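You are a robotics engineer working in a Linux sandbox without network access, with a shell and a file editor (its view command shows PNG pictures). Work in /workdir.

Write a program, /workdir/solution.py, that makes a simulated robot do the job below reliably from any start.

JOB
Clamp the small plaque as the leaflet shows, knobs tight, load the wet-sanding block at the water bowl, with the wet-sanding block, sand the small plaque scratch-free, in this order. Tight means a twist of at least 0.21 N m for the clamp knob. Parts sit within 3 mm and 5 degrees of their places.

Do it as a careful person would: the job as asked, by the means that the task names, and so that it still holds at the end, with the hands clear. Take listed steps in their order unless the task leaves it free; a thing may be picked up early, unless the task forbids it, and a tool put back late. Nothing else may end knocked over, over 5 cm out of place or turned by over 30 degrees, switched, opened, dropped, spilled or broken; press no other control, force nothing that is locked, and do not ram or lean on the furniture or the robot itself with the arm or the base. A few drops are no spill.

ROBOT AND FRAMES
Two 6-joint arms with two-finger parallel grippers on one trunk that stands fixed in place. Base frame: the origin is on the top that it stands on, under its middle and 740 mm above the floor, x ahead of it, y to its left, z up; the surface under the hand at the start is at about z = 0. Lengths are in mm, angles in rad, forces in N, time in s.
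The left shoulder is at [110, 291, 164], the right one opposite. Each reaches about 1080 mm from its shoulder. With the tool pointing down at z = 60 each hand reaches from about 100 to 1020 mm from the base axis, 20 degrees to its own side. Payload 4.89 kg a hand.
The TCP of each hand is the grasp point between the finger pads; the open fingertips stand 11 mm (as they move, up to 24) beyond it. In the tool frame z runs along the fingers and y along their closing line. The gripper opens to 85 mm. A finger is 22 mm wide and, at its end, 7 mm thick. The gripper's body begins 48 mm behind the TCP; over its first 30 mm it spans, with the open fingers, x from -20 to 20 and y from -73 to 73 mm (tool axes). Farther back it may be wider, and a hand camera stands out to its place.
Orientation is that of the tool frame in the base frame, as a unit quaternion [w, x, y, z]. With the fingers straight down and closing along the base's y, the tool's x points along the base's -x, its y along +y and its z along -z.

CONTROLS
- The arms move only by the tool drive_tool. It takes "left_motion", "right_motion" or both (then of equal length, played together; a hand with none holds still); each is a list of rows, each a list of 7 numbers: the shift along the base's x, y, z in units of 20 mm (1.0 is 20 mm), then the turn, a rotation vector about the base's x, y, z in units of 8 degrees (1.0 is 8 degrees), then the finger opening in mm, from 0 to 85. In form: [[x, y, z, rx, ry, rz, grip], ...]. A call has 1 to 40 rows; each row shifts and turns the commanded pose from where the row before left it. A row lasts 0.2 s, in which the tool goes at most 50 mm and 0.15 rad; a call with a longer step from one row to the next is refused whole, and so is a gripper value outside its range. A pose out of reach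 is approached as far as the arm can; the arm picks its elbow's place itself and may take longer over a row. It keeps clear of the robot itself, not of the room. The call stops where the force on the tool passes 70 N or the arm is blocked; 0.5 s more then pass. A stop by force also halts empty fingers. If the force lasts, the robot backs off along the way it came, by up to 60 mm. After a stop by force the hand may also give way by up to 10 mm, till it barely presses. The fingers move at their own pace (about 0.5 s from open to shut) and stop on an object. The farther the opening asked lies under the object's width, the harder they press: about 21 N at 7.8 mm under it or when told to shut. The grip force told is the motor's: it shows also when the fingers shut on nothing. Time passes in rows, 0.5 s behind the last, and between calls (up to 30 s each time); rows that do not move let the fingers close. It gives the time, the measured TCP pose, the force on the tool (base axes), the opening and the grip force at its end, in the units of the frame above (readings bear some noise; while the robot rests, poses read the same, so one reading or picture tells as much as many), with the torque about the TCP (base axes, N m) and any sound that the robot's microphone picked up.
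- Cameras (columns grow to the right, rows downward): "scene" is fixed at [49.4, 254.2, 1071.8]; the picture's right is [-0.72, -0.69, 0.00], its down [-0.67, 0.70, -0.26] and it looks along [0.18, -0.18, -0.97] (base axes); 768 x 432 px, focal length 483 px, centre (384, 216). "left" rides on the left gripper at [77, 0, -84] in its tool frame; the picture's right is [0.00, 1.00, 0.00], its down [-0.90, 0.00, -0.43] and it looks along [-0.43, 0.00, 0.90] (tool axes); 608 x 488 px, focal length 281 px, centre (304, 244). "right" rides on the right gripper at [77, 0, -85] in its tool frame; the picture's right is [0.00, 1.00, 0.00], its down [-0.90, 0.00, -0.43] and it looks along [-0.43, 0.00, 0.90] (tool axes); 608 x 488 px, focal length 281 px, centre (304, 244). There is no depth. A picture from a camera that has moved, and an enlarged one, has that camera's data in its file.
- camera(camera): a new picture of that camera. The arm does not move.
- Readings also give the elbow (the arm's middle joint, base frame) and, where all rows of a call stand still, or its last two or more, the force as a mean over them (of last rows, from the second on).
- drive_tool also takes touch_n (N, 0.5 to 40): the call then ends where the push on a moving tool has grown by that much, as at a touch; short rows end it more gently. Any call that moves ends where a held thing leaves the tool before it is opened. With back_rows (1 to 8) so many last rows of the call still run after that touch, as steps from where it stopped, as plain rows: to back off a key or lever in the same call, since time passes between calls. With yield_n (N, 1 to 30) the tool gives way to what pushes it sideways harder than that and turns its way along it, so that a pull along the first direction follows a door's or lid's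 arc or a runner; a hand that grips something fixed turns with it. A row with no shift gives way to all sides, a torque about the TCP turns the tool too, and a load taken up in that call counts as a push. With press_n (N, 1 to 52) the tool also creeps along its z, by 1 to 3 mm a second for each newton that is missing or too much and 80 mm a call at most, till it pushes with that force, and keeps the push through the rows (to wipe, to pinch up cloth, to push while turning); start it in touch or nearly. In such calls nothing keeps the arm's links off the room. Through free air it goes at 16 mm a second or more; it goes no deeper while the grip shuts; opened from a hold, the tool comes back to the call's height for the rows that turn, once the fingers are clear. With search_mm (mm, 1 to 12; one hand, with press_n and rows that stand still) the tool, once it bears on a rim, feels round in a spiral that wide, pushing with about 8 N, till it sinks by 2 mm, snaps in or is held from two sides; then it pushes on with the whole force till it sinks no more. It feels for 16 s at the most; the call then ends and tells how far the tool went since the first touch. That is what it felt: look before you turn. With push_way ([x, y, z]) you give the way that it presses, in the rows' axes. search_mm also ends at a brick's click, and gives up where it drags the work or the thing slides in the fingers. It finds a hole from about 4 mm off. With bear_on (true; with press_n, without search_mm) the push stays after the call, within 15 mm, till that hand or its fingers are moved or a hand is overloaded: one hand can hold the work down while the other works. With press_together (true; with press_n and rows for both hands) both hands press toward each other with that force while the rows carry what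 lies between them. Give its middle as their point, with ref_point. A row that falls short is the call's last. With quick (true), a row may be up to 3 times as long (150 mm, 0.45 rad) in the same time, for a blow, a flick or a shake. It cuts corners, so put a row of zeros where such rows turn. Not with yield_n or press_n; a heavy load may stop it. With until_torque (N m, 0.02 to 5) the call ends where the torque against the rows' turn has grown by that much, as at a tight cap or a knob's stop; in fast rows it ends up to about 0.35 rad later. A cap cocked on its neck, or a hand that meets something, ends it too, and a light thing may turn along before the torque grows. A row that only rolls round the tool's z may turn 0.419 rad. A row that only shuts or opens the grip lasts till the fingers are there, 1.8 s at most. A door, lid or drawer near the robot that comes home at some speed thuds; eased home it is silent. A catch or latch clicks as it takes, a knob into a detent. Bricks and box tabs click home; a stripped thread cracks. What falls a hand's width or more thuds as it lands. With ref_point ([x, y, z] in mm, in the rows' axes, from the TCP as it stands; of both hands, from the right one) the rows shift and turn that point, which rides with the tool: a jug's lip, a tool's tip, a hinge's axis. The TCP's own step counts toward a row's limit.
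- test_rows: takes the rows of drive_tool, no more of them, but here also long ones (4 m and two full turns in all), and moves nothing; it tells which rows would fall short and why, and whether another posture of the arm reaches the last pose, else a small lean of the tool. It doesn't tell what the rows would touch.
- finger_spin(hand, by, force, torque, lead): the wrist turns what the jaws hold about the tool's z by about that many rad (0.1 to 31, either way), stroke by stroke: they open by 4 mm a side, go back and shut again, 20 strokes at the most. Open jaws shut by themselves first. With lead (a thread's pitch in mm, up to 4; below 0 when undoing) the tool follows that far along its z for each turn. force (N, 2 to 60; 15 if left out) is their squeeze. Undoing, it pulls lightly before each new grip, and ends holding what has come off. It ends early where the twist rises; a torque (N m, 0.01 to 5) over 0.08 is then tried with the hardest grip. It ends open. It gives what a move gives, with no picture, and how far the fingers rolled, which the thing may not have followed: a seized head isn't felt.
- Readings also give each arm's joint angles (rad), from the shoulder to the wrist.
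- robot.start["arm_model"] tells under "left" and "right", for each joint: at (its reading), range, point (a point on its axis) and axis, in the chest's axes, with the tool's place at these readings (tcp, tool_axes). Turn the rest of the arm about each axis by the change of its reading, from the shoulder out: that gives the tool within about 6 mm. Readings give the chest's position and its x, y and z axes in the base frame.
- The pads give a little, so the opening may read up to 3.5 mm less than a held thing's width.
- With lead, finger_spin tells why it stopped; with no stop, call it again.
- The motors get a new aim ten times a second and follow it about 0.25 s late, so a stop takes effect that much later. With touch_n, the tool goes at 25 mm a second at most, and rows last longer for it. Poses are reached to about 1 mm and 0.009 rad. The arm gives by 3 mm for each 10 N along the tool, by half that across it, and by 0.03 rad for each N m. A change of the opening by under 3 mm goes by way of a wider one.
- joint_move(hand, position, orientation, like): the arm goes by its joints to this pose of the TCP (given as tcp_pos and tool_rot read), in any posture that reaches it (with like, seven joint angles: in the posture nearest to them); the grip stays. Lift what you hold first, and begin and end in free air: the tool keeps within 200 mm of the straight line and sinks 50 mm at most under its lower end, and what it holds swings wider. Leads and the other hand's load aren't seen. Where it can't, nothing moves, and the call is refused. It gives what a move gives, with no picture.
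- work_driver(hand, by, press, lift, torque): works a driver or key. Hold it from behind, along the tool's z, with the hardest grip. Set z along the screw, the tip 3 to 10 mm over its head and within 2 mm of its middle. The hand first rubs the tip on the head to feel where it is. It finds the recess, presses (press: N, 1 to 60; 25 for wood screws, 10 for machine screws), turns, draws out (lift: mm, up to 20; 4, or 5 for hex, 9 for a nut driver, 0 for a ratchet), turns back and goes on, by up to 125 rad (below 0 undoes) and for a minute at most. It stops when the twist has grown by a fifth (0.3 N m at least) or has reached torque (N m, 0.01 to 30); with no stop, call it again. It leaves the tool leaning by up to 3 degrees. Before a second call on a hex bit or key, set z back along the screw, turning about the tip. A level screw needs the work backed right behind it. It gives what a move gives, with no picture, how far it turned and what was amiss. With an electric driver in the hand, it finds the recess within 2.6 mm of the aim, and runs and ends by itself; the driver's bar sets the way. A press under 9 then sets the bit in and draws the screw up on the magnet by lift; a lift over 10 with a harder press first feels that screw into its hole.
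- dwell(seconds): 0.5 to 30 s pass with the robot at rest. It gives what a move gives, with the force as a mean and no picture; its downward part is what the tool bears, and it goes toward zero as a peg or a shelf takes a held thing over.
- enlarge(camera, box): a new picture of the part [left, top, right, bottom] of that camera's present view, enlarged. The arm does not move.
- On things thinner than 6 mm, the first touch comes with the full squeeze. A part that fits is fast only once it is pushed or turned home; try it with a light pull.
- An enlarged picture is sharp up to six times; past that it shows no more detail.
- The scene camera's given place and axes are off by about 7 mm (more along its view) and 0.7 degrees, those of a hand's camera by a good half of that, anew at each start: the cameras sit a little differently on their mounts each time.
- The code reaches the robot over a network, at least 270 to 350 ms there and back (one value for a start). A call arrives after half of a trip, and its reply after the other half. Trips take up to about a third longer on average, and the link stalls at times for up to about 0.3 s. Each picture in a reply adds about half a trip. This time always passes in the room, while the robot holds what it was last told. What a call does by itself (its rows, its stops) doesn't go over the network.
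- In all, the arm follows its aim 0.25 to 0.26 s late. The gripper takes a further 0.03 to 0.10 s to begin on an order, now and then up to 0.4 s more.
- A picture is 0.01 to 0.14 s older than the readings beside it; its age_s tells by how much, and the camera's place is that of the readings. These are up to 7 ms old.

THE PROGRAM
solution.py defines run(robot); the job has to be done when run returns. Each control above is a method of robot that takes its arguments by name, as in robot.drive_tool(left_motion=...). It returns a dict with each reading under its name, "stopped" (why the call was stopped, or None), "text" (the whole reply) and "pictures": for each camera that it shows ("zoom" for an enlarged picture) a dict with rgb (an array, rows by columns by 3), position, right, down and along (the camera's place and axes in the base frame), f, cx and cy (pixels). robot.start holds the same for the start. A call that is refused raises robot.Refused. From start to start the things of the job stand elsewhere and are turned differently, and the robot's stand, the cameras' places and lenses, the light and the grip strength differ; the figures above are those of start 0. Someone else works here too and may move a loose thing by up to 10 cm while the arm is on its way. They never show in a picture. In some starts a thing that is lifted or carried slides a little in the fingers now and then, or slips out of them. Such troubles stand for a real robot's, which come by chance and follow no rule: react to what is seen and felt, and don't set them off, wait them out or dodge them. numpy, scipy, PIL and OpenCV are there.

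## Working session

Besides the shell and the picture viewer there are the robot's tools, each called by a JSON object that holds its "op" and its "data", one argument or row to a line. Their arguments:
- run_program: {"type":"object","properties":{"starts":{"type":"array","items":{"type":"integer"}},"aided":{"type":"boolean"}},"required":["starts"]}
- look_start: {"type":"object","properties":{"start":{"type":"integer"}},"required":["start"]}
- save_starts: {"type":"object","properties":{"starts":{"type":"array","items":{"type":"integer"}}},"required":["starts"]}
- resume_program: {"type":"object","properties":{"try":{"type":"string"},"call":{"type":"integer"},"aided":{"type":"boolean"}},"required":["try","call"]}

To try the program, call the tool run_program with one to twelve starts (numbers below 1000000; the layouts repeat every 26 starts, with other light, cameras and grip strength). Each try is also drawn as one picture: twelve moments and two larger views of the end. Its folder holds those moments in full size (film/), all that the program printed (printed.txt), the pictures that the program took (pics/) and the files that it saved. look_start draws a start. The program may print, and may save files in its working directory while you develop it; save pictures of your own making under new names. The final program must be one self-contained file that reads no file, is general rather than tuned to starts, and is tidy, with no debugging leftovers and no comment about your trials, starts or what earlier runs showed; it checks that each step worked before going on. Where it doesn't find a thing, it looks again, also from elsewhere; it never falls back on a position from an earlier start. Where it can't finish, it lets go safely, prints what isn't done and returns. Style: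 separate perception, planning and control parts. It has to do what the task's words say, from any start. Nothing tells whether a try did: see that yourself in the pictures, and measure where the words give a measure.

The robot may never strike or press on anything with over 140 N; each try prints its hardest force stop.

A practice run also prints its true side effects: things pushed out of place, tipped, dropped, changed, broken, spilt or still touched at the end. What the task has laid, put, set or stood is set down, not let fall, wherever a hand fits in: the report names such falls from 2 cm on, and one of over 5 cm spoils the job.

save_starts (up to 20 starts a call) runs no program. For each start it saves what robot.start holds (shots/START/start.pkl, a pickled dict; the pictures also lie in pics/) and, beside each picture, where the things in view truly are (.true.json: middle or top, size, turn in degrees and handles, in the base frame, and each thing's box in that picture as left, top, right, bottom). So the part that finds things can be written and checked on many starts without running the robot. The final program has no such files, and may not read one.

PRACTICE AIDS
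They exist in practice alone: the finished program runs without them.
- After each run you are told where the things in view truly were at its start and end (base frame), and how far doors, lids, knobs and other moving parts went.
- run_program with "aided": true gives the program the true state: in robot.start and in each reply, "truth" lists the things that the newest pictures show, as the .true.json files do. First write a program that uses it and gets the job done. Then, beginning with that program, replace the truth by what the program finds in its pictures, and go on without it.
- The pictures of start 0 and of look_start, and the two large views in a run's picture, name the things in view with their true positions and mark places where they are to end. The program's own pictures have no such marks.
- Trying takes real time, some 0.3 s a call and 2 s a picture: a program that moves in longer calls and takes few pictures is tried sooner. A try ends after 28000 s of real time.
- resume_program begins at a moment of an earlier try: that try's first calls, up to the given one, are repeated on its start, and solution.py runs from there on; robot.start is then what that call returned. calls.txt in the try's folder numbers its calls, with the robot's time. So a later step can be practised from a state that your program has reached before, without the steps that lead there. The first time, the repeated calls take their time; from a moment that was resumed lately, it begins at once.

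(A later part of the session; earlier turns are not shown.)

```bash
cd /workdir && cat src/c_arm.py src/d_route.py src/e_plan.py
```

```text
# ----------------------------------------------------------------------------
# Planning
# ----------------------------------------------------------------------------

HAND = {"right": 1.0, "left": -1.0}
ARM_FOOT = {"right": np.array([60.0, -420.0, 0.0]), "left": np.array([60.0, 420.0, 0.0])}
SHOULDER_HEIGHT, UPPER_ARM, FOREARM = 164.0, 425.0, 392.0
WRIST_OFFSET, WRIST_LINK, TOOL_LENGTH = 134.0, 100.0, 242.0

POLE = np.array([[0, 0, 0, 50], [0, 0, 45, 28]] + [[-0.27 * z, 0, 65 + z, 19] for z in range(0, 800, 25)], float)


def fingertip_reach(opening):
    """How far the fingertips stand beyond the TCP."""
    return float(np.interp(opening, [0, 32, 52, 70, 85], [23.9, 23.3, 20.7, 16.3, 11.0]))


def gripper_spheres(opening):
    """Rows of x, y, z, radius in the tool frame that cover the wrist's end, gripper and camera."""
    tip, half = fingertip_reach(opening), opening / 2
    rows = [[0, 0, -z, 40] for z in (262, 222, 182, 142, 110)] + [[0, 0, -80, 30], [45, 0, -115, 20]]
    rows += [[80, y, -97, 19] for y in (-30, 0, 30)]
    for s in (-1, 1):
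        rows += [[0, s * (35 + 0.2 * opening), -63, 22], [0, s * (half + 10), tip - 45, 16],
                 [0, s * (half + 4), tip - 25, 12]]
        rows += [[x, s * (half + 3), tip - 6, 6] for x in (-6, 6)]
    return np.array(rows, float)


class ArmShape:
    """One arm at several tool poses: joint room and spheres (poses x spheres x 4)."""

    def __init__(self, side, poses, opening=85.0, load=None):
        poses = np.asarray(poses).reshape(-1, 4, 4)
        s, foot = HAND[side], ARM_FOOT[side]
        along = poses[:, :3, 2]
        wrist = poses[:, :3, 3] - TOOL_LENGTH * along - foot
        radius = np.hypot(wrist[:, 0], wrist[:, 1])
        self.azimuth = (np.arctan2(wrist[:, 1], wrist[:, 0])
                        - np.arcsin(s * WRIST_OFFSET / np.maximum(radius, WRIST_OFFSET)))
        out = np.stack([np.cos(self.azimuth), np.sin(self.azimuth), 0 * radius], -1)
        across = np.cross(UP, out)
        link = unit(np.cross(along, across))
        knee = wrist - WRIST_LINK * link
        ahead, above = (knee * out).sum(-1), knee[:, 2] - SHOULDER_HEIGHT
        span = np.hypot(ahead, above)
        bend = np.arccos(np.clip((span ** 2 - UPPER_ARM ** 2 - FOREARM ** 2) / (2 * UPPER_ARM * FOREARM), -1, 1))
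        lift = np.arctan2(ahead, above) - np.arctan2(FOREARM * np.sin(bend), UPPER_ARM + FOREARM * np.cos(bend))
        self.roll = np.arctan2((poses[:, :3, 0] * np.cross(along, link)).sum(-1),
                               -(poses[:, :3, 0] * link).sum(-1))
        self.joint_room = np.min([radius - WRIST_OFFSET - 8, UPPER_ARM + FOREARM - 8 - span, span - 155,
                                  200 * (lift + 1.6), 200 * (deg(171) - np.abs(self.roll))], axis=0)

        inward = s * across
        shoulder = foot + SHOULDER_HEIGHT * UP + 0 * out
        elbow = shoulder + UPPER_ARM * (np.sin(lift)[:, None] * out + np.cos(lift)[:, None] * UP)
        knee = knee + foot

        def chain(start, end, count, size):
            centres = start[:, None] + (end - start)[:, None] * np.linspace(0, 1, count)[:, None]
            return np.concatenate([centres, np.full((len(poses), count, 1), float(size))], -1)

        def carried(rows):
            centres = np.einsum("nij,kj->nki", poses[:, :3, :3], rows[:, :3]) + poses[:, None, :3, 3]
            return np.concatenate([centres, np.broadcast_to(rows[:, 3:], (len(poses), len(rows), 1))], -1)

        self.trunk = np.concatenate([
            chain(shoulder - 164 * UP, shoulder - 160 * UP, 1, 76),
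            chain(shoulder - 110 * UP, shoulder + 20 * UP, 4, 60),
            chain(shoulder + 50 * inward, shoulder + 158 * inward, 4, 60),
            chain(shoulder + 138 * inward, elbow + 138 * inward, 10, 50)], 1)
        self.forearm = np.concatenate([
            chain(elbow + 27 * inward, elbow + 147 * inward, 4, 57),
            chain(elbow + 7 * inward, knee - 127 * inward, 10, 40),
            chain(knee - 150 * inward, knee - 50 * inward, 4, 42)], 1)
        hand = gripper_spheres(opening)
        self.hand = np.concatenate([chain(knee - 10 * link, knee + 60 * link, 3, 40), carried(hand)], 1)
        self.load = carried(np.zeros((0, 4)) if load is None else load)
        self.all = np.concatenate([self.trunk, self.forearm, self.hand, self.load], 1)


def sphere_gap(a, b):
    """The least gap between two sets of spheres; leading axes broadcast."""
    apart = np.linalg.norm(a[..., :, None, :3] - b[..., None, :, :3], axis=-1)
    return (apart - a[..., :, None, 3] - b[..., None, :, 3]).min((-1, -2))


def gripper_bodies(opening):
    """Convex bodies (their corners, in the tool frame) that a hand's own camera sees of its gripper."""
    tip, half = fingertip_reach(opening), opening / 2
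    knuckle = 40 + 0.42 * opening

    def slab(*levels):
        return np.array([(x, y, z) for z, depth, span in levels for x in (-depth, depth) for y in span])

    bodies = [slab((-52, 21, (-knuckle, knuckle)), (-75, 40, (-knuckle, knuckle)))]
    finger = slab((tip + 1, 12, (half - 1, half + 8)), (tip - 38, 13, (half - 1, half + 14)))
    links = slab((tip - 33, 15, (half - 2, half + 23)), (-50, 21, (8, knuckle)))
    return bodies + [body * [1, s, 1] for body in (finger, links) for s in (-1, 1)]


@dataclass
class Room:
    """What is known of the surroundings."""
    wall: float
    leaflet: Leaflet
    things: list = field(default_factory=list)
    tried: list = field(default_factory=list)    # side and tool pose of each grasp that was attempted

    def tries_at(self, side, pose):
        return sum(s == side and distance(p, pose) < 10 and angle(p, pose) < 0.15 for s, p in self.tried)

    def levels(self, place):
        """The heights at which something may rest near a place."""
        near = [t for t in self.things if t.distance(np.array([*place[:2], t.middle[2]])) < (65 if t.kind is BOWL else 10)]
        return [0.0] + [BOWL_FLOOR if t.kind is BOWL else t.pose[2, 3] + t.kind.size[2] for t in near]

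    def fixture_gap(self, spheres):
        """The gap to the side wall and the leaflet, for each pose."""
        gap = np.minimum(self.wall - spheres[..., 1], self.leaflet.distance(spheres[..., :3]))
        return (gap - spheres[..., 3]).min(-1)

    def thing_gap(self, spheres, ignore=()):
        """The gap to the things on the table, for each pose."""
        gaps = [(thing.distance(spheres[..., :3]) - spheres[..., 3]).min(-1)
                for thing in self.things if thing not in ignore]
        return np.min(gaps, axis=0) if gaps else np.full(spheres.shape[:-2], np.inf)


@dataclass
class Mover:
    """An arm as it is about to move: what it carries and what it has to keep clear of."""
    side: str
    room: Room
    opening: float = 85.0
    load: np.ndarray = None
    other: np.ndarray = None
    ignore: tuple = ()

    def shape(self, poses):
        return ArmShape(self.side, poses, self.opening, self.load)

    def margins(self, poses):
        """Spare room at each pose (poses x kinds of limit); below zero it is too tight."""
        arm = self.shape(poses)
        tool = np.concatenate([arm.hand, arm.load], 1)
        moving = np.concatenate([arm.trunk[:, 5:], arm.forearm, tool], 1)
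        return np.stack([
            arm.joint_room,
            sphere_gap(tool, arm.trunk) - 12,
            sphere_gap(moving, POLE) - 2,
            sphere_gap(moving, self.other) - 15,
            self.room.fixture_gap(moving) - 10,
            self.room.thing_gap(tool, self.ignore) - 2,
            np.where(arm.hand[..., 3] > 12, arm.hand[..., 2] - arm.hand[..., 3], np.inf).min(-1) - 4], -1)

    def margin(self, poses):
        return float(self.margins(poses).min())

    def glide(self, start, goal, bow=0.0, stride=32.0):
        """Poses from start to goal: straight, or with bow 1 on an arc round the arm's foot."""
        foot = ARM_FOOT[self.side]
        ends = self.shape([start, goal])
        yaws, tilts = zip(*map(yaw_and_tilt, (start, goal)))
        joints_way = np.diff(ends.roll + ends.azimuth)[0]
        spin = joints_way + wrap(yaws[1] - yaws[0] - joints_way)
        a, b = start[:3, 3] - foot, goal[:3, 3] - foot
        bearing, radius = np.arctan2([a[1], b[1]], [a[0], b[0]]), np.hypot([a[0], b[0]], [a[1], b[1]])
        length = np.linalg.norm(b - a)
        if bow:
            length = np.linalg.norm([radius.max() * np.ptp(bearing), np.ptp(radius), b[2] - a[2]])
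        count = int(np.ceil(max(length / stride, (abs(spin) + np.linalg.norm(tilts[1] - tilts[0])) / 0.13, 1)))
        poses = []
        for t in np.arange(1, count + 1) / count:
            place = a + t * (b - a)
            heading = np.interp(t, [0, 1], bearing)
            arc = np.interp(t, [0, 1], radius) * np.array([np.cos(heading), np.sin(heading)])
            place[:2] += bow * (arc - place[:2])
            poses.append(flat(*(foot + place), yaws[0] + t * spin) @ turn(*(tilts[0] + t * (tilts[1] - tilts[0]))) @ DOWN)
        return poses

    def routes(self, start, goal, tries=60):
        """Clear ways from start to goal, the plainest first."""
        allowed = np.minimum(self.margins([start, goal]).min(0) - 3, 0)
        for vias, bow in itertools.islice(self.detours(start, goal), tries):
            stops = [start, *vias, goal]
            if vias and (self.margins(vias) < allowed).any():
                continue
            path = [pose for a, b in zip(stops, stops[1:]) for pose in self.glide(a, b, bow)]
            if (self.margins(path) >= allowed).all():
                yield path

    @staticmethod
    def detours(start, goal):
        def placed(orientation, place):
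            pose = orientation.copy()
            pose[:3, 3] = place
            return pose

        a, b = start[:3, 3], goal[:3, 3]
        top = max(a[2], b[2])
        level = [placed(start, [*a[:2], top]), placed(goal, [*b[:2], top])]
        for vias in ([], level, [placed(goal, a)], [placed(start, b)]):
            yield from ((vias, 0.0), (vias, 1.0))
        chance = np.random.default_rng(0)
        for spread in itertools.count(60, 6):
            middle = (a + b) / 2 + [*chance.uniform(-spread, spread, 2), 0]
            middle[2] = top + chance.choice([0, 1]) * chance.uniform(0, spread)
            ends = [[start], [goal], [start, goal]][chance.integers(3)]
            yield [placed(end, middle) for end in ends], float(chance.integers(2))


def yaw_and_tilt(pose):
    """Split a tool's orientation into a turn about the vertical and a tilt that rides with it."""
    x, y, z, w = Rotation.from_matrix((pose @ DOWN)[:3, :3]).as_quat()
    yaw = wrap(2 * np.arctan2(z, w))
    return yaw, Rotation.from_matrix((turn(z=-yaw) @ pose @ DOWN)[:3, :3]).as_rotvec()


CARRY_HEIGHT = 72.0    # of a carried thing's underside: over the studs, the bowl and all else on the table
LOOK_HEIGHT = 90.0     # of the hand over its grasp while it looks
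HEEL = shift(-PLAQUE.size[0] / 2)    # the lower edge of the plaque's end that goes in first
HEEL_TILT = deg(8)
STROKE, SIDESTEP = 47.0, 9.0    # of the block from the plaque's middle, along and across it
FINGERTIP_HEIGHT = {JAW: 1.8, KNOB: 7.7, PLAQUE: 4.0, BLOCK: 17.0}
PLACES = {JAW: (JAW_HOLE,), KNOB: (0,), PLAQUE: (0, 18, -18), BLOCK: (0,)}    # of the grasp along a thing
SHIFTING_PLACES = {JAW: (0, 15, -15, 30, -30), KNOB: (0,), PLAQUE: (0, 20, -20, 40, -40), BLOCK: (0,)}
SHIFTING_LEANS = (0, 12, -12, 24, -24, 34, -34)                                # of the tool, in degrees
LEANS = {JAW: (0, 12, -12, 22, -22), KNOB: (0,), PLAQUE: SHIFTING_LEANS[:5], BLOCK: SHIFTING_LEANS}
QUARTER_COST = 8.0     # of each quarter turn by which a fallen thing still has to be righted


def other_side(side):
    return SIDES[1 - SIDES.index(side)]


@functools.cache
def column(side):
    """The spheres of an arm that stay where they are, however it moves."""
    return ArmShape(side, flat(*ARM_FOOT[side][:2] + [400, 0], 300) @ DOWN).trunk[0, :5]


def load_spheres(kind, hold):
    """Spheres in the tool frame that cover a held thing."""
    length, width, height = kind.size
    radius = min(height, width) / 2
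    centres = [(x, y, height / 2) for x in np.linspace(-1, 1, 5) * (length / 2 - radius)
               for y in (radius - width / 2, width / 2 - radius)]
    return np.column_stack([apply(hold, centres), np.full(len(centres), radius)])


def grip_width(kind, grasp):
    """The width of a thing between the fingers, for a tool pose in the thing's frame."""
    return kind.size[int(np.abs(grasp[:3, 1]).argmax())] - 1.0


def opening_for(kind, grasp):
    return min(grip_width(kind, grasp) + 19, 85.0)


@dataclass
class Plan:
    """How one arm takes a thing and where it goes with it."""
    thing: Thing
    grasp: np.ndarray             # the tool's pose in the thing's frame
    cost: float
    attitude: np.ndarray = None   # in which the thing is set down again, if it is only being shifted
    side: str = None
    poses: list = None            # the tool's poses on the way
    place: np.ndarray = None      # where the thing goes first


def working_grasps(thing):
    """The grasps that suit an upright thing's work. A jaw is held at the hole that goes over the stud."""
    kind = thing.kind
    for place, yaw, lean in itertools.product(PLACES[kind], range(0, 360, 30 if kind.round else 180), LEANS[kind]):
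        height = FINGERTIP_HEIGHT[kind] + 11 * abs(np.sin(deg(lean)))
        tips = flat(place, 0, height, deg(yaw)) @ turn(y=deg(lean)) @ DOWN
        grasp = tips @ shift(z=-fingertip_reach(grip_width(kind, tips)))
        yield Plan(thing, grasp, (lean / 24) ** 2 + (place != PLACES[kind][0]))


def rightings(thing):
    """Lines along which the fingers can close on a thing as it lies, each with a direction that can end up on top.

    Both are in the thing's frame. A thing is turned by a quarter at most; one that is upside down takes two goes.
    """
    kind, up = thing.kind, thing.pose[2, :3]
    lines = list(np.eye(3))
    if kind.round:
        lines = prism(circle(1, 12), 0, 0)[:6] if abs(up[2]) > 0.96 else [unit(np.cross(up, UP)), UP]
    for across in lines:
        if abs(across @ up) < 0.45 and np.abs(across) @ kind.size < 70:
            tops = [UP, -UP, np.cross(across, UP), np.cross(UP, across)]
            if across[2] == 1:
                tops = [unit(up * [1, 1, 0])] if kind.round else [*np.eye(3)[:2], *-np.eye(3)[:2]]
            for top in tops:
                if top @ up > -0.3 and top[2] > up[2] - 0.3:
                    yield from ((across, top), (-across, top))


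def shifting_grasps(thing):
    """The grasps by which a thing can be set down elsewhere, and on the way be brought nearer to upright."""
    kind = thing.kind
    for (across, top), lean in itertools.product(rightings(thing), SHIFTING_LEANS):
        ups = np.array([unit(thing.pose[2, :3] - across * (across @ thing.pose[2, :3])), top])
        along = apply(turn(*(across * deg(lean))), -unit(ups.sum(0)))
        leans = np.arccos(np.clip(-ups @ along, -1, 1))
        if leans.max() > deg(58):
            continue
        floors = ((kind.hull - kind.middle) @ ups.T).min(0)
        heights = np.maximum(floors + 2 + 11 * np.sin(leans), -6)
        tips = kind.middle + np.linalg.lstsq(ups, heights, rcond=0.2)[0]
        for place in SHIFTING_PLACES[kind]:
            grasp = np.eye(4)
            grasp[:3] = np.column_stack([np.cross(across, along), across, along, tips + [place, 0, 0]])
            cost = (lean / 24) ** 2 + abs(place) / 18 + QUARTER_COST * (1 - top[2])
            yield Plan(thing, grasp @ shift(z=-fingertip_reach(grip_width(kind, grasp))), cost, kind.resting(top))


def centred(kind, hold):
    """A thing's pose in the tool frame once the closing fingers have centred it and turned it square."""
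    across = hold[:3, np.abs(hold[1, :3]).argmax()]
    across = across * np.sign(across[1])
    if kind.round and abs(hold[1, 2]) < 0.7:
        across = unit([0, 1, 0] - hold[1, 2] * hold[:3, 2])
    middle = apply(hold, kind.middle)
    return shift(middle[0], 0, middle[2]) @ turn(*np.cross(across, [0, 1, 0])) @ shift(*-middle) @ hold


def carried(kind, pose):
    """A pose lifted to where things are carried."""
    return raised(pose, max(CARRY_HEIGHT - kind.lowest(pose), 40.0))


def strain(margins):
    """The costs of sets of poses from their margins (sets x poses x limits): they grow as room gets scarce."""
    least = margins.min(1)
    want = np.clip(1 - least / [40, 20, 25, 35, 30, 8, 10], 0, None)
    return np.where(least.min(1) < 0, np.inf, want ** 2 @ [2, 2, 4, 14, 2, 2, 2])


def empty_mover(side, room, thing, grasp):
    """An arm about to take a thing, with the other arm out of its way."""
    off_table = thing.pose[2, 3] > 3 if thing.upright else thing.kind.lowest(thing.pose) > 3
    ignore = [t for t in room.things if t is thing or off_table and t.kind is JIG]
    return Mover(side, room, opening_for(thing.kind, grasp), None, column(other_side(side)), ignore)


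def picks(room, plans):
    """Those of some plans for which a hand can get at the thing, with that hand, the best first."""
    found = []
    for side, plan in itertools.product(SIDES, plans):
        poses = [raised(plan.thing.pose @ plan.grasp, by) for by in (0, LOOK_HEIGHT / 2, LOOK_HEIGHT)]
        cost = plan.cost + 0.3 * (side == "left") + 2 * room.tries_at(side, poses[0])
        cost += strain(empty_mover(side, room, plan.thing, plan.grasp).margins(poses)[None])[0]
        if np.isfinite(cost):
            found.append(replace(plan, side=side, poses=poses, cost=cost))
    return sorted(found, key=lambda plan: plan.cost)


def best_choice(room, side, thing, grasp, stage, before):
    """The best of a stage's choices for a held thing: its cost, the choice itself and the tool's poses for it.

    A stage is a list of choices; a choice is a list of the thing's poses, the main one first.
    """
    kind = thing.kind
    on_jig = kind.lowest(stage[0][0]) > 10
    loaded = Mover(side, room, grip_width(kind, grasp), load_spheres(kind, inv(grasp)), column(other_side(side)),
                   [t for t in room.things if t is thing or on_jig and not t.loose])
    ways = [[pose @ grasp for pose in (*choice, carried(kind, choice[0]))] for choice in stage]
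    costs = strain(loaded.margins(ways).reshape(len(ways), len(ways[0]), -1))
    costs += [0.1 * angle(way[0], before) for way in ways]
    best = int(costs.argmin())
    return costs[best], stage[best], ways[best]


def extended(room, plan, stage):
    """A plan with a further stage."""
    cost, choice, poses = best_choice(room, plan.side, plan.thing, plan.grasp, stage, plan.poses[-1])
    return replace(plan, cost=plan.cost + cost, poses=plan.poses + poses,
                   place=choice[0] if plan.place is None else plan.place)


def transfer_plans(room, thing, stages):
    """The ways to take a thing through stages in one go, the best first."""
    plans = picks(room, list(working_grasps(thing))) if thing.upright else []
    for stage in stages:
        plans = [plan for plan in (extended(room, plan, stage) for plan in plans) if np.isfinite(plan.cost)]
    return sorted(plans, key=lambda plan: plan.cost)


def free_spots(room, views, thing, near):
    """Places on the bare table, well apart, with room for a thing and the fingers, the nearest to near first.

    Each is given as poses turned all ways.
    """
    half = thing.kind.size[0] / 2 + 12
    places = np.array([(x, y, 10.0) for x in range(100, 560, 20) for y in range(-340, int(room.wall), 20)])
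    discs = np.column_stack([places, np.full(len(places), max(half + 8, 62))])[:, None]
    clear = np.min([room.thing_gap(discs, (thing,)), room.fixture_gap(discs),
                    sphere_gap(discs, np.concatenate([POLE, *map(column, SIDES)])) - 30], axis=0) > 0
    given = []
    for place in sorted(places[clear, :2], key=lambda place: np.hypot(*(place - near[:2]))):
        if all(np.hypot(*(place - other)) > 55 for other in given) and bare_table(views, flat(*place), 0.8 * half):
            given.append(place)
            yield [flat(*place, 0, deg(yaw)) for yaw in range(0, 360, 45)]


def outlook(room, thing, pose, stages):
    """The cost of the next move with a thing, were it set down in a pose."""
    moved = Thing(thing.kind, pose)
    later = replace(room, things=[moved if t is thing else t for t in room.things])
    plans = transfer_plans(later, moved, stages) if moved.upright else picks(later, list(shifting_grasps(moved)))
    return plans[0].cost if plans else np.inf


def relay_plans(room, views, thing, stages):
    """The ways to set a thing down somewhere else, from where it is easier to go on."""
    lifts = picks(room, list(shifting_grasps(thing)))
    lifts = [plan for side in SIDES for plan in [plan for plan in lifts if plan.side == side][:8]]
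    plans = []
    for spots in itertools.islice(free_spots(room, views, thing, thing.middle), 12 * bool(lifts)):
        moves = [extended(room, plan, [[spot @ plan.attitude]]) for plan in lifts for spot in spots]
        for plan in sorted(moves, key=lambda plan: plan.cost)[:4]:
            if np.isfinite(plan.cost):
                plans.append(replace(plan, cost=plan.cost + 1 + outlook(room, thing, plan.place, stages)))
        plans = [plan for plan in plans if np.isfinite(plan.cost)]
        if len(plans) >= 12:
            break
    return plans


def best_plan(room, views, things, stages):
    """The best way to get one of some things through stages, or towards that; None if there is none."""
    plans = [plan for thing in things for plan in transfer_plans(room, thing, stages)]
    if all(plan.cost > 5 for plan in plans):
        plans += [plan for thing in things for plan in relay_plans(room, views, thing, stages)]
    return min(plans, key=lambda plan: plan.cost + distance(plan.thing.pose, plan.place) / 400, default=None)


@functools.cache
def resting_poses(side):
    foot, poses = ARM_FOOT[side], []
    for azimuth, ahead, height in itertools.product(range(-45, 106, 15), (70, 130, 200, 300, 400), (340, 440, 560, 680)):
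        heading = -HAND[side] * deg(azimuth)
        poses.append(flat(*foot[:2], height, heading) @ shift(ahead, HAND[side] * WRIST_OFFSET) @ DOWN)
    return np.array(poses)


def parking_poses(idle, now, spheres):
    """Poses in which an idle arm keeps out of the spheres, the best first. It may be where it is now."""
    poses = np.concatenate([[now], resting_poses(idle.side)])
    own = idle.margins(poses)[:, [0, 1, 2, 4]].min(1)
    body = idle.shape(poses).all[:, 5:]
    gap = np.array([sphere_gap(each, spheres) if spare >= 0 else -np.inf for each, spare in zip(body, own)])
    way = np.linalg.norm(poses[:, :3, 3] - now[:3, 3], axis=1)
    merit = np.minimum(gap, 60) + np.minimum(own, 20) - 0.02 * way - 0.02 * poses[:, 2, 3] + 8 * (way == 0)
    return [poses[k] for k in np.argsort(-merit) if gap[k] > 15]


def vantage(side, room, place, height, yaw):
    """A pose with the tool down, as nearly over a place as the arm can be; None if there is none."""
    offsets = sorted(itertools.product(range(-150, 151, 30), repeat=2), key=np.linalg.norm)
    poses = [flat(place[0] + x, place[1] + y, height, yaw) @ DOWN for x, y in offsets if np.hypot(x, y) <= height / 2]
    roomy = Mover(side, room, other=column(other_side(side))).margins(poses).min(1) >= 8
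    return poses[roomy.argmax()] if roomy.any() else None


def overviews(wall, slant):
    """Side, place, height and yaw of views that together show the whole table."""
    middle = wall - 520
    views = [("left", 330, wall - 200, 0), ("left", 330, wall - 200, 165), ("right", 330, middle, 0),
             ("right", 300, middle - 130, 0), ("right", 330, middle - 180, 170), ("right", 330, middle + 20, 170),
             ("right", 160, middle - 20, 90)]
    return [(side, (x, y), 380, deg(yaw + slant)) for side, x, y, yaw in views]


def closer_views(wall, near):
    """The like for a search that begins near a place and goes on over the whole table."""
    places = [near] + sorted(itertools.product((160, 400), np.arange(wall - 140, wall - 900, -180)),
                             key=lambda place: np.hypot(*(place - near)))
    for place, yaw in itertools.product(places, (0, 150, 260)):
        yield ("right" if place[1] < 380 else "left"), place, 260, deg(yaw)


def views_round(place):
    """The like for slanting views of a place from all sides."""
    for side, yaw in itertools.product(SIDES[::1 if place[1] < 380 else -1], deg([0, 120, 240, 180, 60, 300])):
        yield side, apply(flat(*place, yaw), [-65, 0, 0])[:2], 120, yaw


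def calibration_views(side, jig):
    """The like for views of the jig's pad from all round, from near and far, and from beside it."""
    for height, yaw, aside in ((130, 0, 80), (130, 0, -80), (220, 60, 0), (130, 120, 0), (200, 180, 100),
                               (200, 180, -100), (130, 260, 0)):
        yield side, apply(flat(*jig[:3, 3], deg(yaw)), [0, aside, 0])[:2], height, deg(yaw)


def jaw_seats(jig, end):
    return [[jig @ turn(z=end) @ shift(STUD_AT - JAW_HOLE, 0, JIG.size[2])]]


def knob_seats(jig, end):
    """Each choice holds the turns that the hand makes while it spins the knob."""
    seat = jig @ turn(z=end) @ shift(STUD_AT, 0, JIG.size[2] + JAW.size[2])
    return [[seat @ turn(z=deg(yaw + more)) for more in (0, -50, 50)] for yaw in range(0, 360, 30)]


def plaque_seats(jig):
    """Each choice holds the seat, and the plaque tilted so that its heel can be set down inside the jaws."""
    seats = [jig @ flat(0, 0, JIG.high, yaw) for yaw in (0, np.pi)]
    return [[seat, seat @ HEEL @ shift(6) @ turn(y=-HEEL_TILT) @ inv(HEEL)] for seat in seats]


def bedding_path(seat, now):
    """The plaque's poses as it is levelled with its heel pushed home, and is rocked sideways till it drops in."""
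    home = seat @ shift(*(inv(seat) @ now @ HEEL)[:3, 3] - [3.2, 0, 0]) @ inv(HEEL)
    rocking = [home @ shift(y=2.5 * np.sin(phase)) for phase in np.linspace(0, 2 * np.pi, 16)]
    return line(now, home, 1.0) + rocking + line(home, home @ shift(2.2), 0.7)


def dips(bowl):
    return [[flat(*bowl[:2, 3], BOWL_FLOOR, deg(yaw))] for yaw in range(0, 360, 20)]


def sanding_poses(jig):
    """The block in the middle of the plaque and at the corners of its strokes, lengthwise or crosswise."""
    top = jig @ shift(z=JIG.high + PLAQUE.high)
    corners = [(0, 0), (STROKE, SIDESTEP), (STROKE, -SIDESTEP), (-STROKE, SIDESTEP), (-STROKE, -SIDESTEP)]
    return [[top @ flat(x, y, 0, deg(yaw)) for x, y in corners] for yaw in range(0, 360, 90)]


def sanding_path(jig, middle, laps):
    """The tool's poses as the block goes up and down the plaque, from its middle and back to it."""
    lap = [(STROKE, SIDESTEP), (-STROKE, SIDESTEP), (-STROKE, -SIDESTEP), (STROKE, -SIDESTEP),
           (-STROKE, 0), (STROKE, 0)]
    stops = [jig @ shift(x, y) @ inv(jig) @ middle for x, y in [(0, 0), *laps * lap, (0, 0)]]
    return [pose for a, b in zip(stops, stops[1:]) for pose in line(a, b, 10)]
```

```bash
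cd /workdir && cat src/f_control.py
```

```text
# ----------------------------------------------------------------------------
# Control
# ----------------------------------------------------------------------------

class Link:
    """The line to the robot. It keeps the newest readings."""

    def __init__(self, robot):
        self.robot, self.readings = robot, robot.start

    def call(self, control, **arguments):
        try:
            reply = getattr(self.robot, control)(**arguments)
        except self.robot.Refused as refusal:
            raise Setback(f"the robot refused {control}: {refusal}") from refusal
        if control not in ("camera", "test_rows"):
            self.readings = reply
        return reply


class Arm:
    """One arm: its readings, what it holds and its elementary moves."""
    MOST_ROWS = 40

    def __init__(self, link, side):
        self.link, self.side = link, side
        self.grip = 85.0
        self.thing = None    # what it holds,
        self.hold = None     # and that thing's pose in the tool frame
        self.mount = inv(self.pose) @ camera_pose(link.readings["pictures"][side])

    @property
    def pose(self):
        w, x, y, z = self.link.readings[f"{self.side}_tool_rot"]
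        return shift(*self.link.readings[f"{self.side}_tcp_pos"]) @ turn(*Rotation.from_quat([x, y, z, w]).as_rotvec())

    @property
    def width(self):
        return float(np.clip(self.link.readings[f"{self.side}_width"], 0, 85))

    @property
    def holding(self):
        return self.thing is not None and abs(self.width - grip_width(self.thing.kind, inv(self.hold))) < 5

    def motion(self, poses):
        rows = [[*((b[:3, 3] - a[:3, 3]) / 20).tolist(), *(rotation_between(a, b) / deg(8)).tolist(), self.grip]
                for a, b in zip([self.pose, *poses], poses)]
        return {f"{self.side}_motion": rows}

    def drive(self, poses, **options):
        """Go through poses. Gives the robot's reason if it stopped at a touch or at the end of a search."""
        for first in range(0, len(poses), self.MOST_ROWS):
            reply = self.link.call("drive_tool", **self.motion(poses[first:first + self.MOST_ROWS]), **options)
            stopped = reply["stopped"] or ""
            if self.thing and ("left the tool" in stopped or not self.holding):
                self.thing.pose = self.pose @ self.hold
                raise Slip(f"the {self.thing.kind.name} slipped out of the fingers")
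            if stopped and (not options or "passed its limit" in stopped or "blocked" in stopped):
                raise Setback(f"the {self.side} arm stopped: {stopped}")
            if stopped:
                return stopped
        return None

    def can_follow(self, path):
        stride = 1 + len(path) // self.MOST_ROWS
        return "would fall short" not in self.link.call("test_rows", **self.motion(path[::-stride][::-1]))["text"]

    def move(self, goal, stride=12.0):
        self.drive(line(self.pose, goal, stride))

    def settle(self, goal, tolerance=0.7):
        """Move to a goal nearby and make up for what is missing."""
        for _ in range(5):
            self.move(goal)
            if distance(self.pose, goal) < tolerance and angle(self.pose, goal) < 0.01:
                return
        if distance(self.pose, goal) > 2.5:
            raise Setback(f"the {self.side} hand does not get to its place")

    def feel(self, goal, touch, stride=2.5):
        """Go slowly towards a goal till the hand touches something. Tells whether it did."""
        return self.drive(line(self.pose, goal, stride), touch_n=touch) is not None

    def press(self, force, poses=None, **options):
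        """Bear down with a force while going through poses, or standing still."""
        self.drive(poses or [self.pose] * 3, press_n=force, push_way=[0, 0, -1], **options)

    def set_grip(self, opening):
        if opening != self.grip:
            self.grip = float(opening)
            self.drive([self.pose])

    def let_go(self):
        thing, self.thing = self.thing, None
        thing.pose = self.pose @ self.hold
        self.set_grip(opening_for(thing.kind, inv(self.hold)))
        return thing

    def spin(self, way, **options):
        """Screw what is between the fingers down (way 1) or off (-1). Gives why it stopped and how far it turned."""
        stopped, rolled = None, 0.0
        while not stopped and rolled < 1.5 * THREAD_ANGLE:
            reply = self.link.call("finger_spin", hand=self.side, by=way * 19, lead=way * THREAD_PITCH, **options)
            stopped, rolled = reply["stopped"], rolled + max(abs(reply["fingers rolled"]), 1.0)
        self.grip = self.width
        return stopped or "", rolled


class Cell:
    """Both arms in their surroundings: getting about, looking, and keeping the room's model up to date."""

    def __init__(self, robot):
        self.link = Link(robot)
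        self.arms = {side: Arm(self.link, side) for side in SIDES}
        self.room = Room(np.inf, Leaflet(shift(380), np.inf))
        self.views = [self.view_of(self.arms[side], robot.start["pictures"][side]) for side in SIDES]
        left_arm = self.spheres(self.arms["left"])
        self.room.wall = find_wall(self.views[1]) or (left_arm[:, 1] + left_arm[:, 3]).max() + 10
        self.jig = None
        self.lost = []

    def other(self, arm):
        return self.arms[other_side(arm.side)]

    @staticmethod
    def spheres(arm):
        return ArmShape(arm.side, arm.pose, arm.width).all[0]

    def mover(self, arm):
        load = load_spheres(arm.thing.kind, arm.hold) if arm.thing else None
        return Mover(arm.side, self.room, arm.width, load, self.spheres(self.other(arm)), (arm.thing,))

    def try_travel(self, arm, goal):
        """Go to a goal by a clear way, if there is one as things stand."""
        if distance(arm.pose, goal) < 2 and angle(arm.pose, goal) < 0.02:
            return True
        for path in itertools.islice(self.mover(arm).routes(arm.pose, goal), 5):
            if arm.can_follow(path):
                arm.drive(path)
                return distance(arm.pose, goal) < 12 and angle(arm.pose, goal) < 0.1
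        return False

    def travel(self, arm, goal):
        """Go to a goal; the other arm makes way if it has to."""
        if self.mover(arm).margin([goal]) >= 0 and self.try_travel(arm, goal):
            return
        alone = replace(self.mover(arm), other=column(other_side(arm.side)))
        self.make_way(arm, next(alone.routes(arm.pose, goal), [goal])[::-3])
        if not self.try_travel(arm, goal):
            raise Setback(f"the {arm.side} arm finds no clear way")

    def make_way(self, arm, poses, may_retreat=True):
        """Park the other arm clear of this one's poses. If this one bars its way, it gives way first."""
        idle = self.other(arm)
        spheres = self.mover(arm).shape(poses).all.reshape(-1, 4)
        choices = parking_poses(self.mover(idle), idle.pose, spheres)[:5]
        if any(self.try_travel(idle, pose) for pose in choices[:1 if may_retreat else 5]):
            return
        if not (may_retreat and choices):
            raise Setback(f"the {idle.side} arm cannot make way")
        alone = replace(self.mover(idle), other=column(arm.side))
        self.make_way(idle, next(alone.routes(idle.pose, choices[0]), choices[:1])[::-3], False)
        self.make_way(arm, poses, False)

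    def view_of(self, arm, picture):
        """A view in which the robot, the wall and the leaflet are marked as hidden."""
        view = View(picture, arm.pose @ arm.mount)
        view.hide_spheres(ArmShape(arm.side, arm.pose).trunk[0])
        view.hide_spheres(np.concatenate([self.spheres(self.other(arm)), POLE]))
        for body in gripper_bodies(arm.width):
            view.hide(apply(arm.pose, body))
        if np.isfinite(self.room.leaflet.doubt):
            self.rule_out_fixtures(view)
        return view

    def rule_out_fixtures(self, view):
        view.rule_out(self.room.leaflet.corners())
        view.rule_out([(x, self.room.wall + 15, z) for x in (-300, 900) for z in (0, 250)])

    def look(self, arm):
        return self.view_of(arm, self.link.call("camera", camera=arm.side)["pictures"][arm.side])

    def look_from(self, viewpoints, most=np.inf):
        """Views from those viewpoints (side, place, height, yaw) that can be reached, taken as they are asked for."""
        for side, place, height, yaw in viewpoints:
            pose = vantage(side, self.room, place, height, yaw)
            if pose is None or most == 0:
                continue
            try:
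                self.travel(self.arms[side], pose)
                self.arms[side].set_grip(85)
            except Setback:
                continue
            most -= 1
            yield self.look(self.arms[side])

    def look_across(self, arm, pose):
        """A view of a place from a quarter turn further round than the hand stands, if it can be had."""
        yaws = yaw_and_tilt(arm.pose)[0] + deg([90, -90, 180])
        return list(self.look_from(((arm.side, pose[:2, 3], pose[2, 3] + 130, yaw) for yaw in yaws), 1))

    def explore(self):
        """Look over the table for the leaflet and the things of the job."""
        for arm in self.arms.values():
            self.try_travel(arm, raised(arm.pose, max(380 - arm.pose[2, 3], 0)))
        for slant in (0, -30, 30):
            self.views += self.look_from(overviews(self.room.wall, slant))
            leaflet = find_leaflet(self.views)
            if leaflet:
                self.room.leaflet = leaflet
                for view in self.views:
                    self.rule_out_fixtures(view)
                break
        for kind, count in ((JIG, 1), (JAW, 2), (KNOB, 2), (PLAQUE, 1), (BLOCK, 1), (BOWL, 1)):
            fits = [fit for view in self.views for fit in detect(view, kind, self.table_area())]
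            self.room.things += [Thing(kind, fit.pose) for fit in best_attested(fits)[:count]]

    def table_area(self):
        return 0, 560, self.room.wall - 900, self.room.wall - 40

    def lose(self, thing):
        self.room.things.remove(thing)
        self.lost.append(thing)

    def loose(self, kind):
        """The loose things of a kind. What is lost is searched for first."""
        if not any(thing.kind is kind and thing.loose for thing in self.room.things + self.lost):
            self.lost.append(Thing(kind, flat(280, self.room.wall - 450)))
        while self.lost:
            self.search(self.lost[0])
            self.room.things.append(self.lost.pop(0))
        return [thing for thing in self.room.things if thing.kind is kind and thing.loose]

    def search(self, thing):
        """Find a thing's pose anew, beginning where it was last known to be."""
        kind, near, tried = thing.kind, thing.middle, []
        for view in self.look_from(closer_views(self.room.wall, near[:2])):
            places = sightings(self.without_twins(view, kind), kind, self.table_area())
            for place in sorted(places, key=lambda place: np.linalg.norm(place - near))[:3]:
                if sum(np.linalg.norm(place - other) < 30 for other in tried) >= 2:
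                    continue
                tried.append(place)
                views = [self.without_twins(each, kind) for each in self.look_from(views_round(place), 4)]
                fit = locate([view, *views], kind, place, self.room.levels(place))
                if fit.good and len(views) >= 2:
                    thing.pose = nearest_twin(kind, fit.pose, thing.pose)
                    return
        raise Failure(f"no {kind.name} was found")

    def without_twins(self, view, kind):
        """A view in which the known things of a kind are ruled out."""
        for thing in self.room.things:
            if thing.kind is kind:
                view.rule_out(thing.corners())
        return view

    def calibrate(self):
        """Measure each hand camera's mount, and where exactly the jig is."""
        jig = self.loose(JIG)[0]
        poses = []
        for side in SIDES[::-1]:
            views = list(self.look_from(calibration_views(side, jig.pose)))
            if len(views) >= 3:
                error, fit = calibrate(views, jig.pose)
                if fit.good:
                    self.arms[side].mount = self.arms[side].mount @ error
                    poses += [fit.pose] * len(views)
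        if not poses:
            self.lose(jig)
            raise Setback("the jig could not be measured")
        self.jig = jig.pose = flat(*np.mean(poses, 0)[:3, 3], yaw_of(np.mean(poses, 0)))
        jig.loose = False
        self.room.things += [Thing(STUD, self.jig @ shift(x), False) for x in (STUD_AT, -STUD_AT)]

    def confirm(self, arm, thing):
        """Look at a thing from close by and bring its pose up to date. Tells by how far that changed."""
        before = thing.pose
        fit = fit_pose([self.look(arm)], thing.kind, before, ranges=(NEAR, FAR, VERY_FAR))
        if not fit.good:
            self.lose(thing)
            raise Setback(f"the {thing.kind.name} is no longer where it was")
        thing.pose = nearest_twin(thing.kind, fit.pose, before)
        return distance(before, thing.pose) + thing.kind.size[0] / 2 * angle(before, thing.pose)

    def check_hold(self, arm):
        """Look how the held thing sits in the fingers."""
        fit = fit_held(self.look(arm), arm.thing.kind, arm.pose, arm.hold)
        if fit.good:
            arm.hold = inv(arm.pose) @ fit.pose
```

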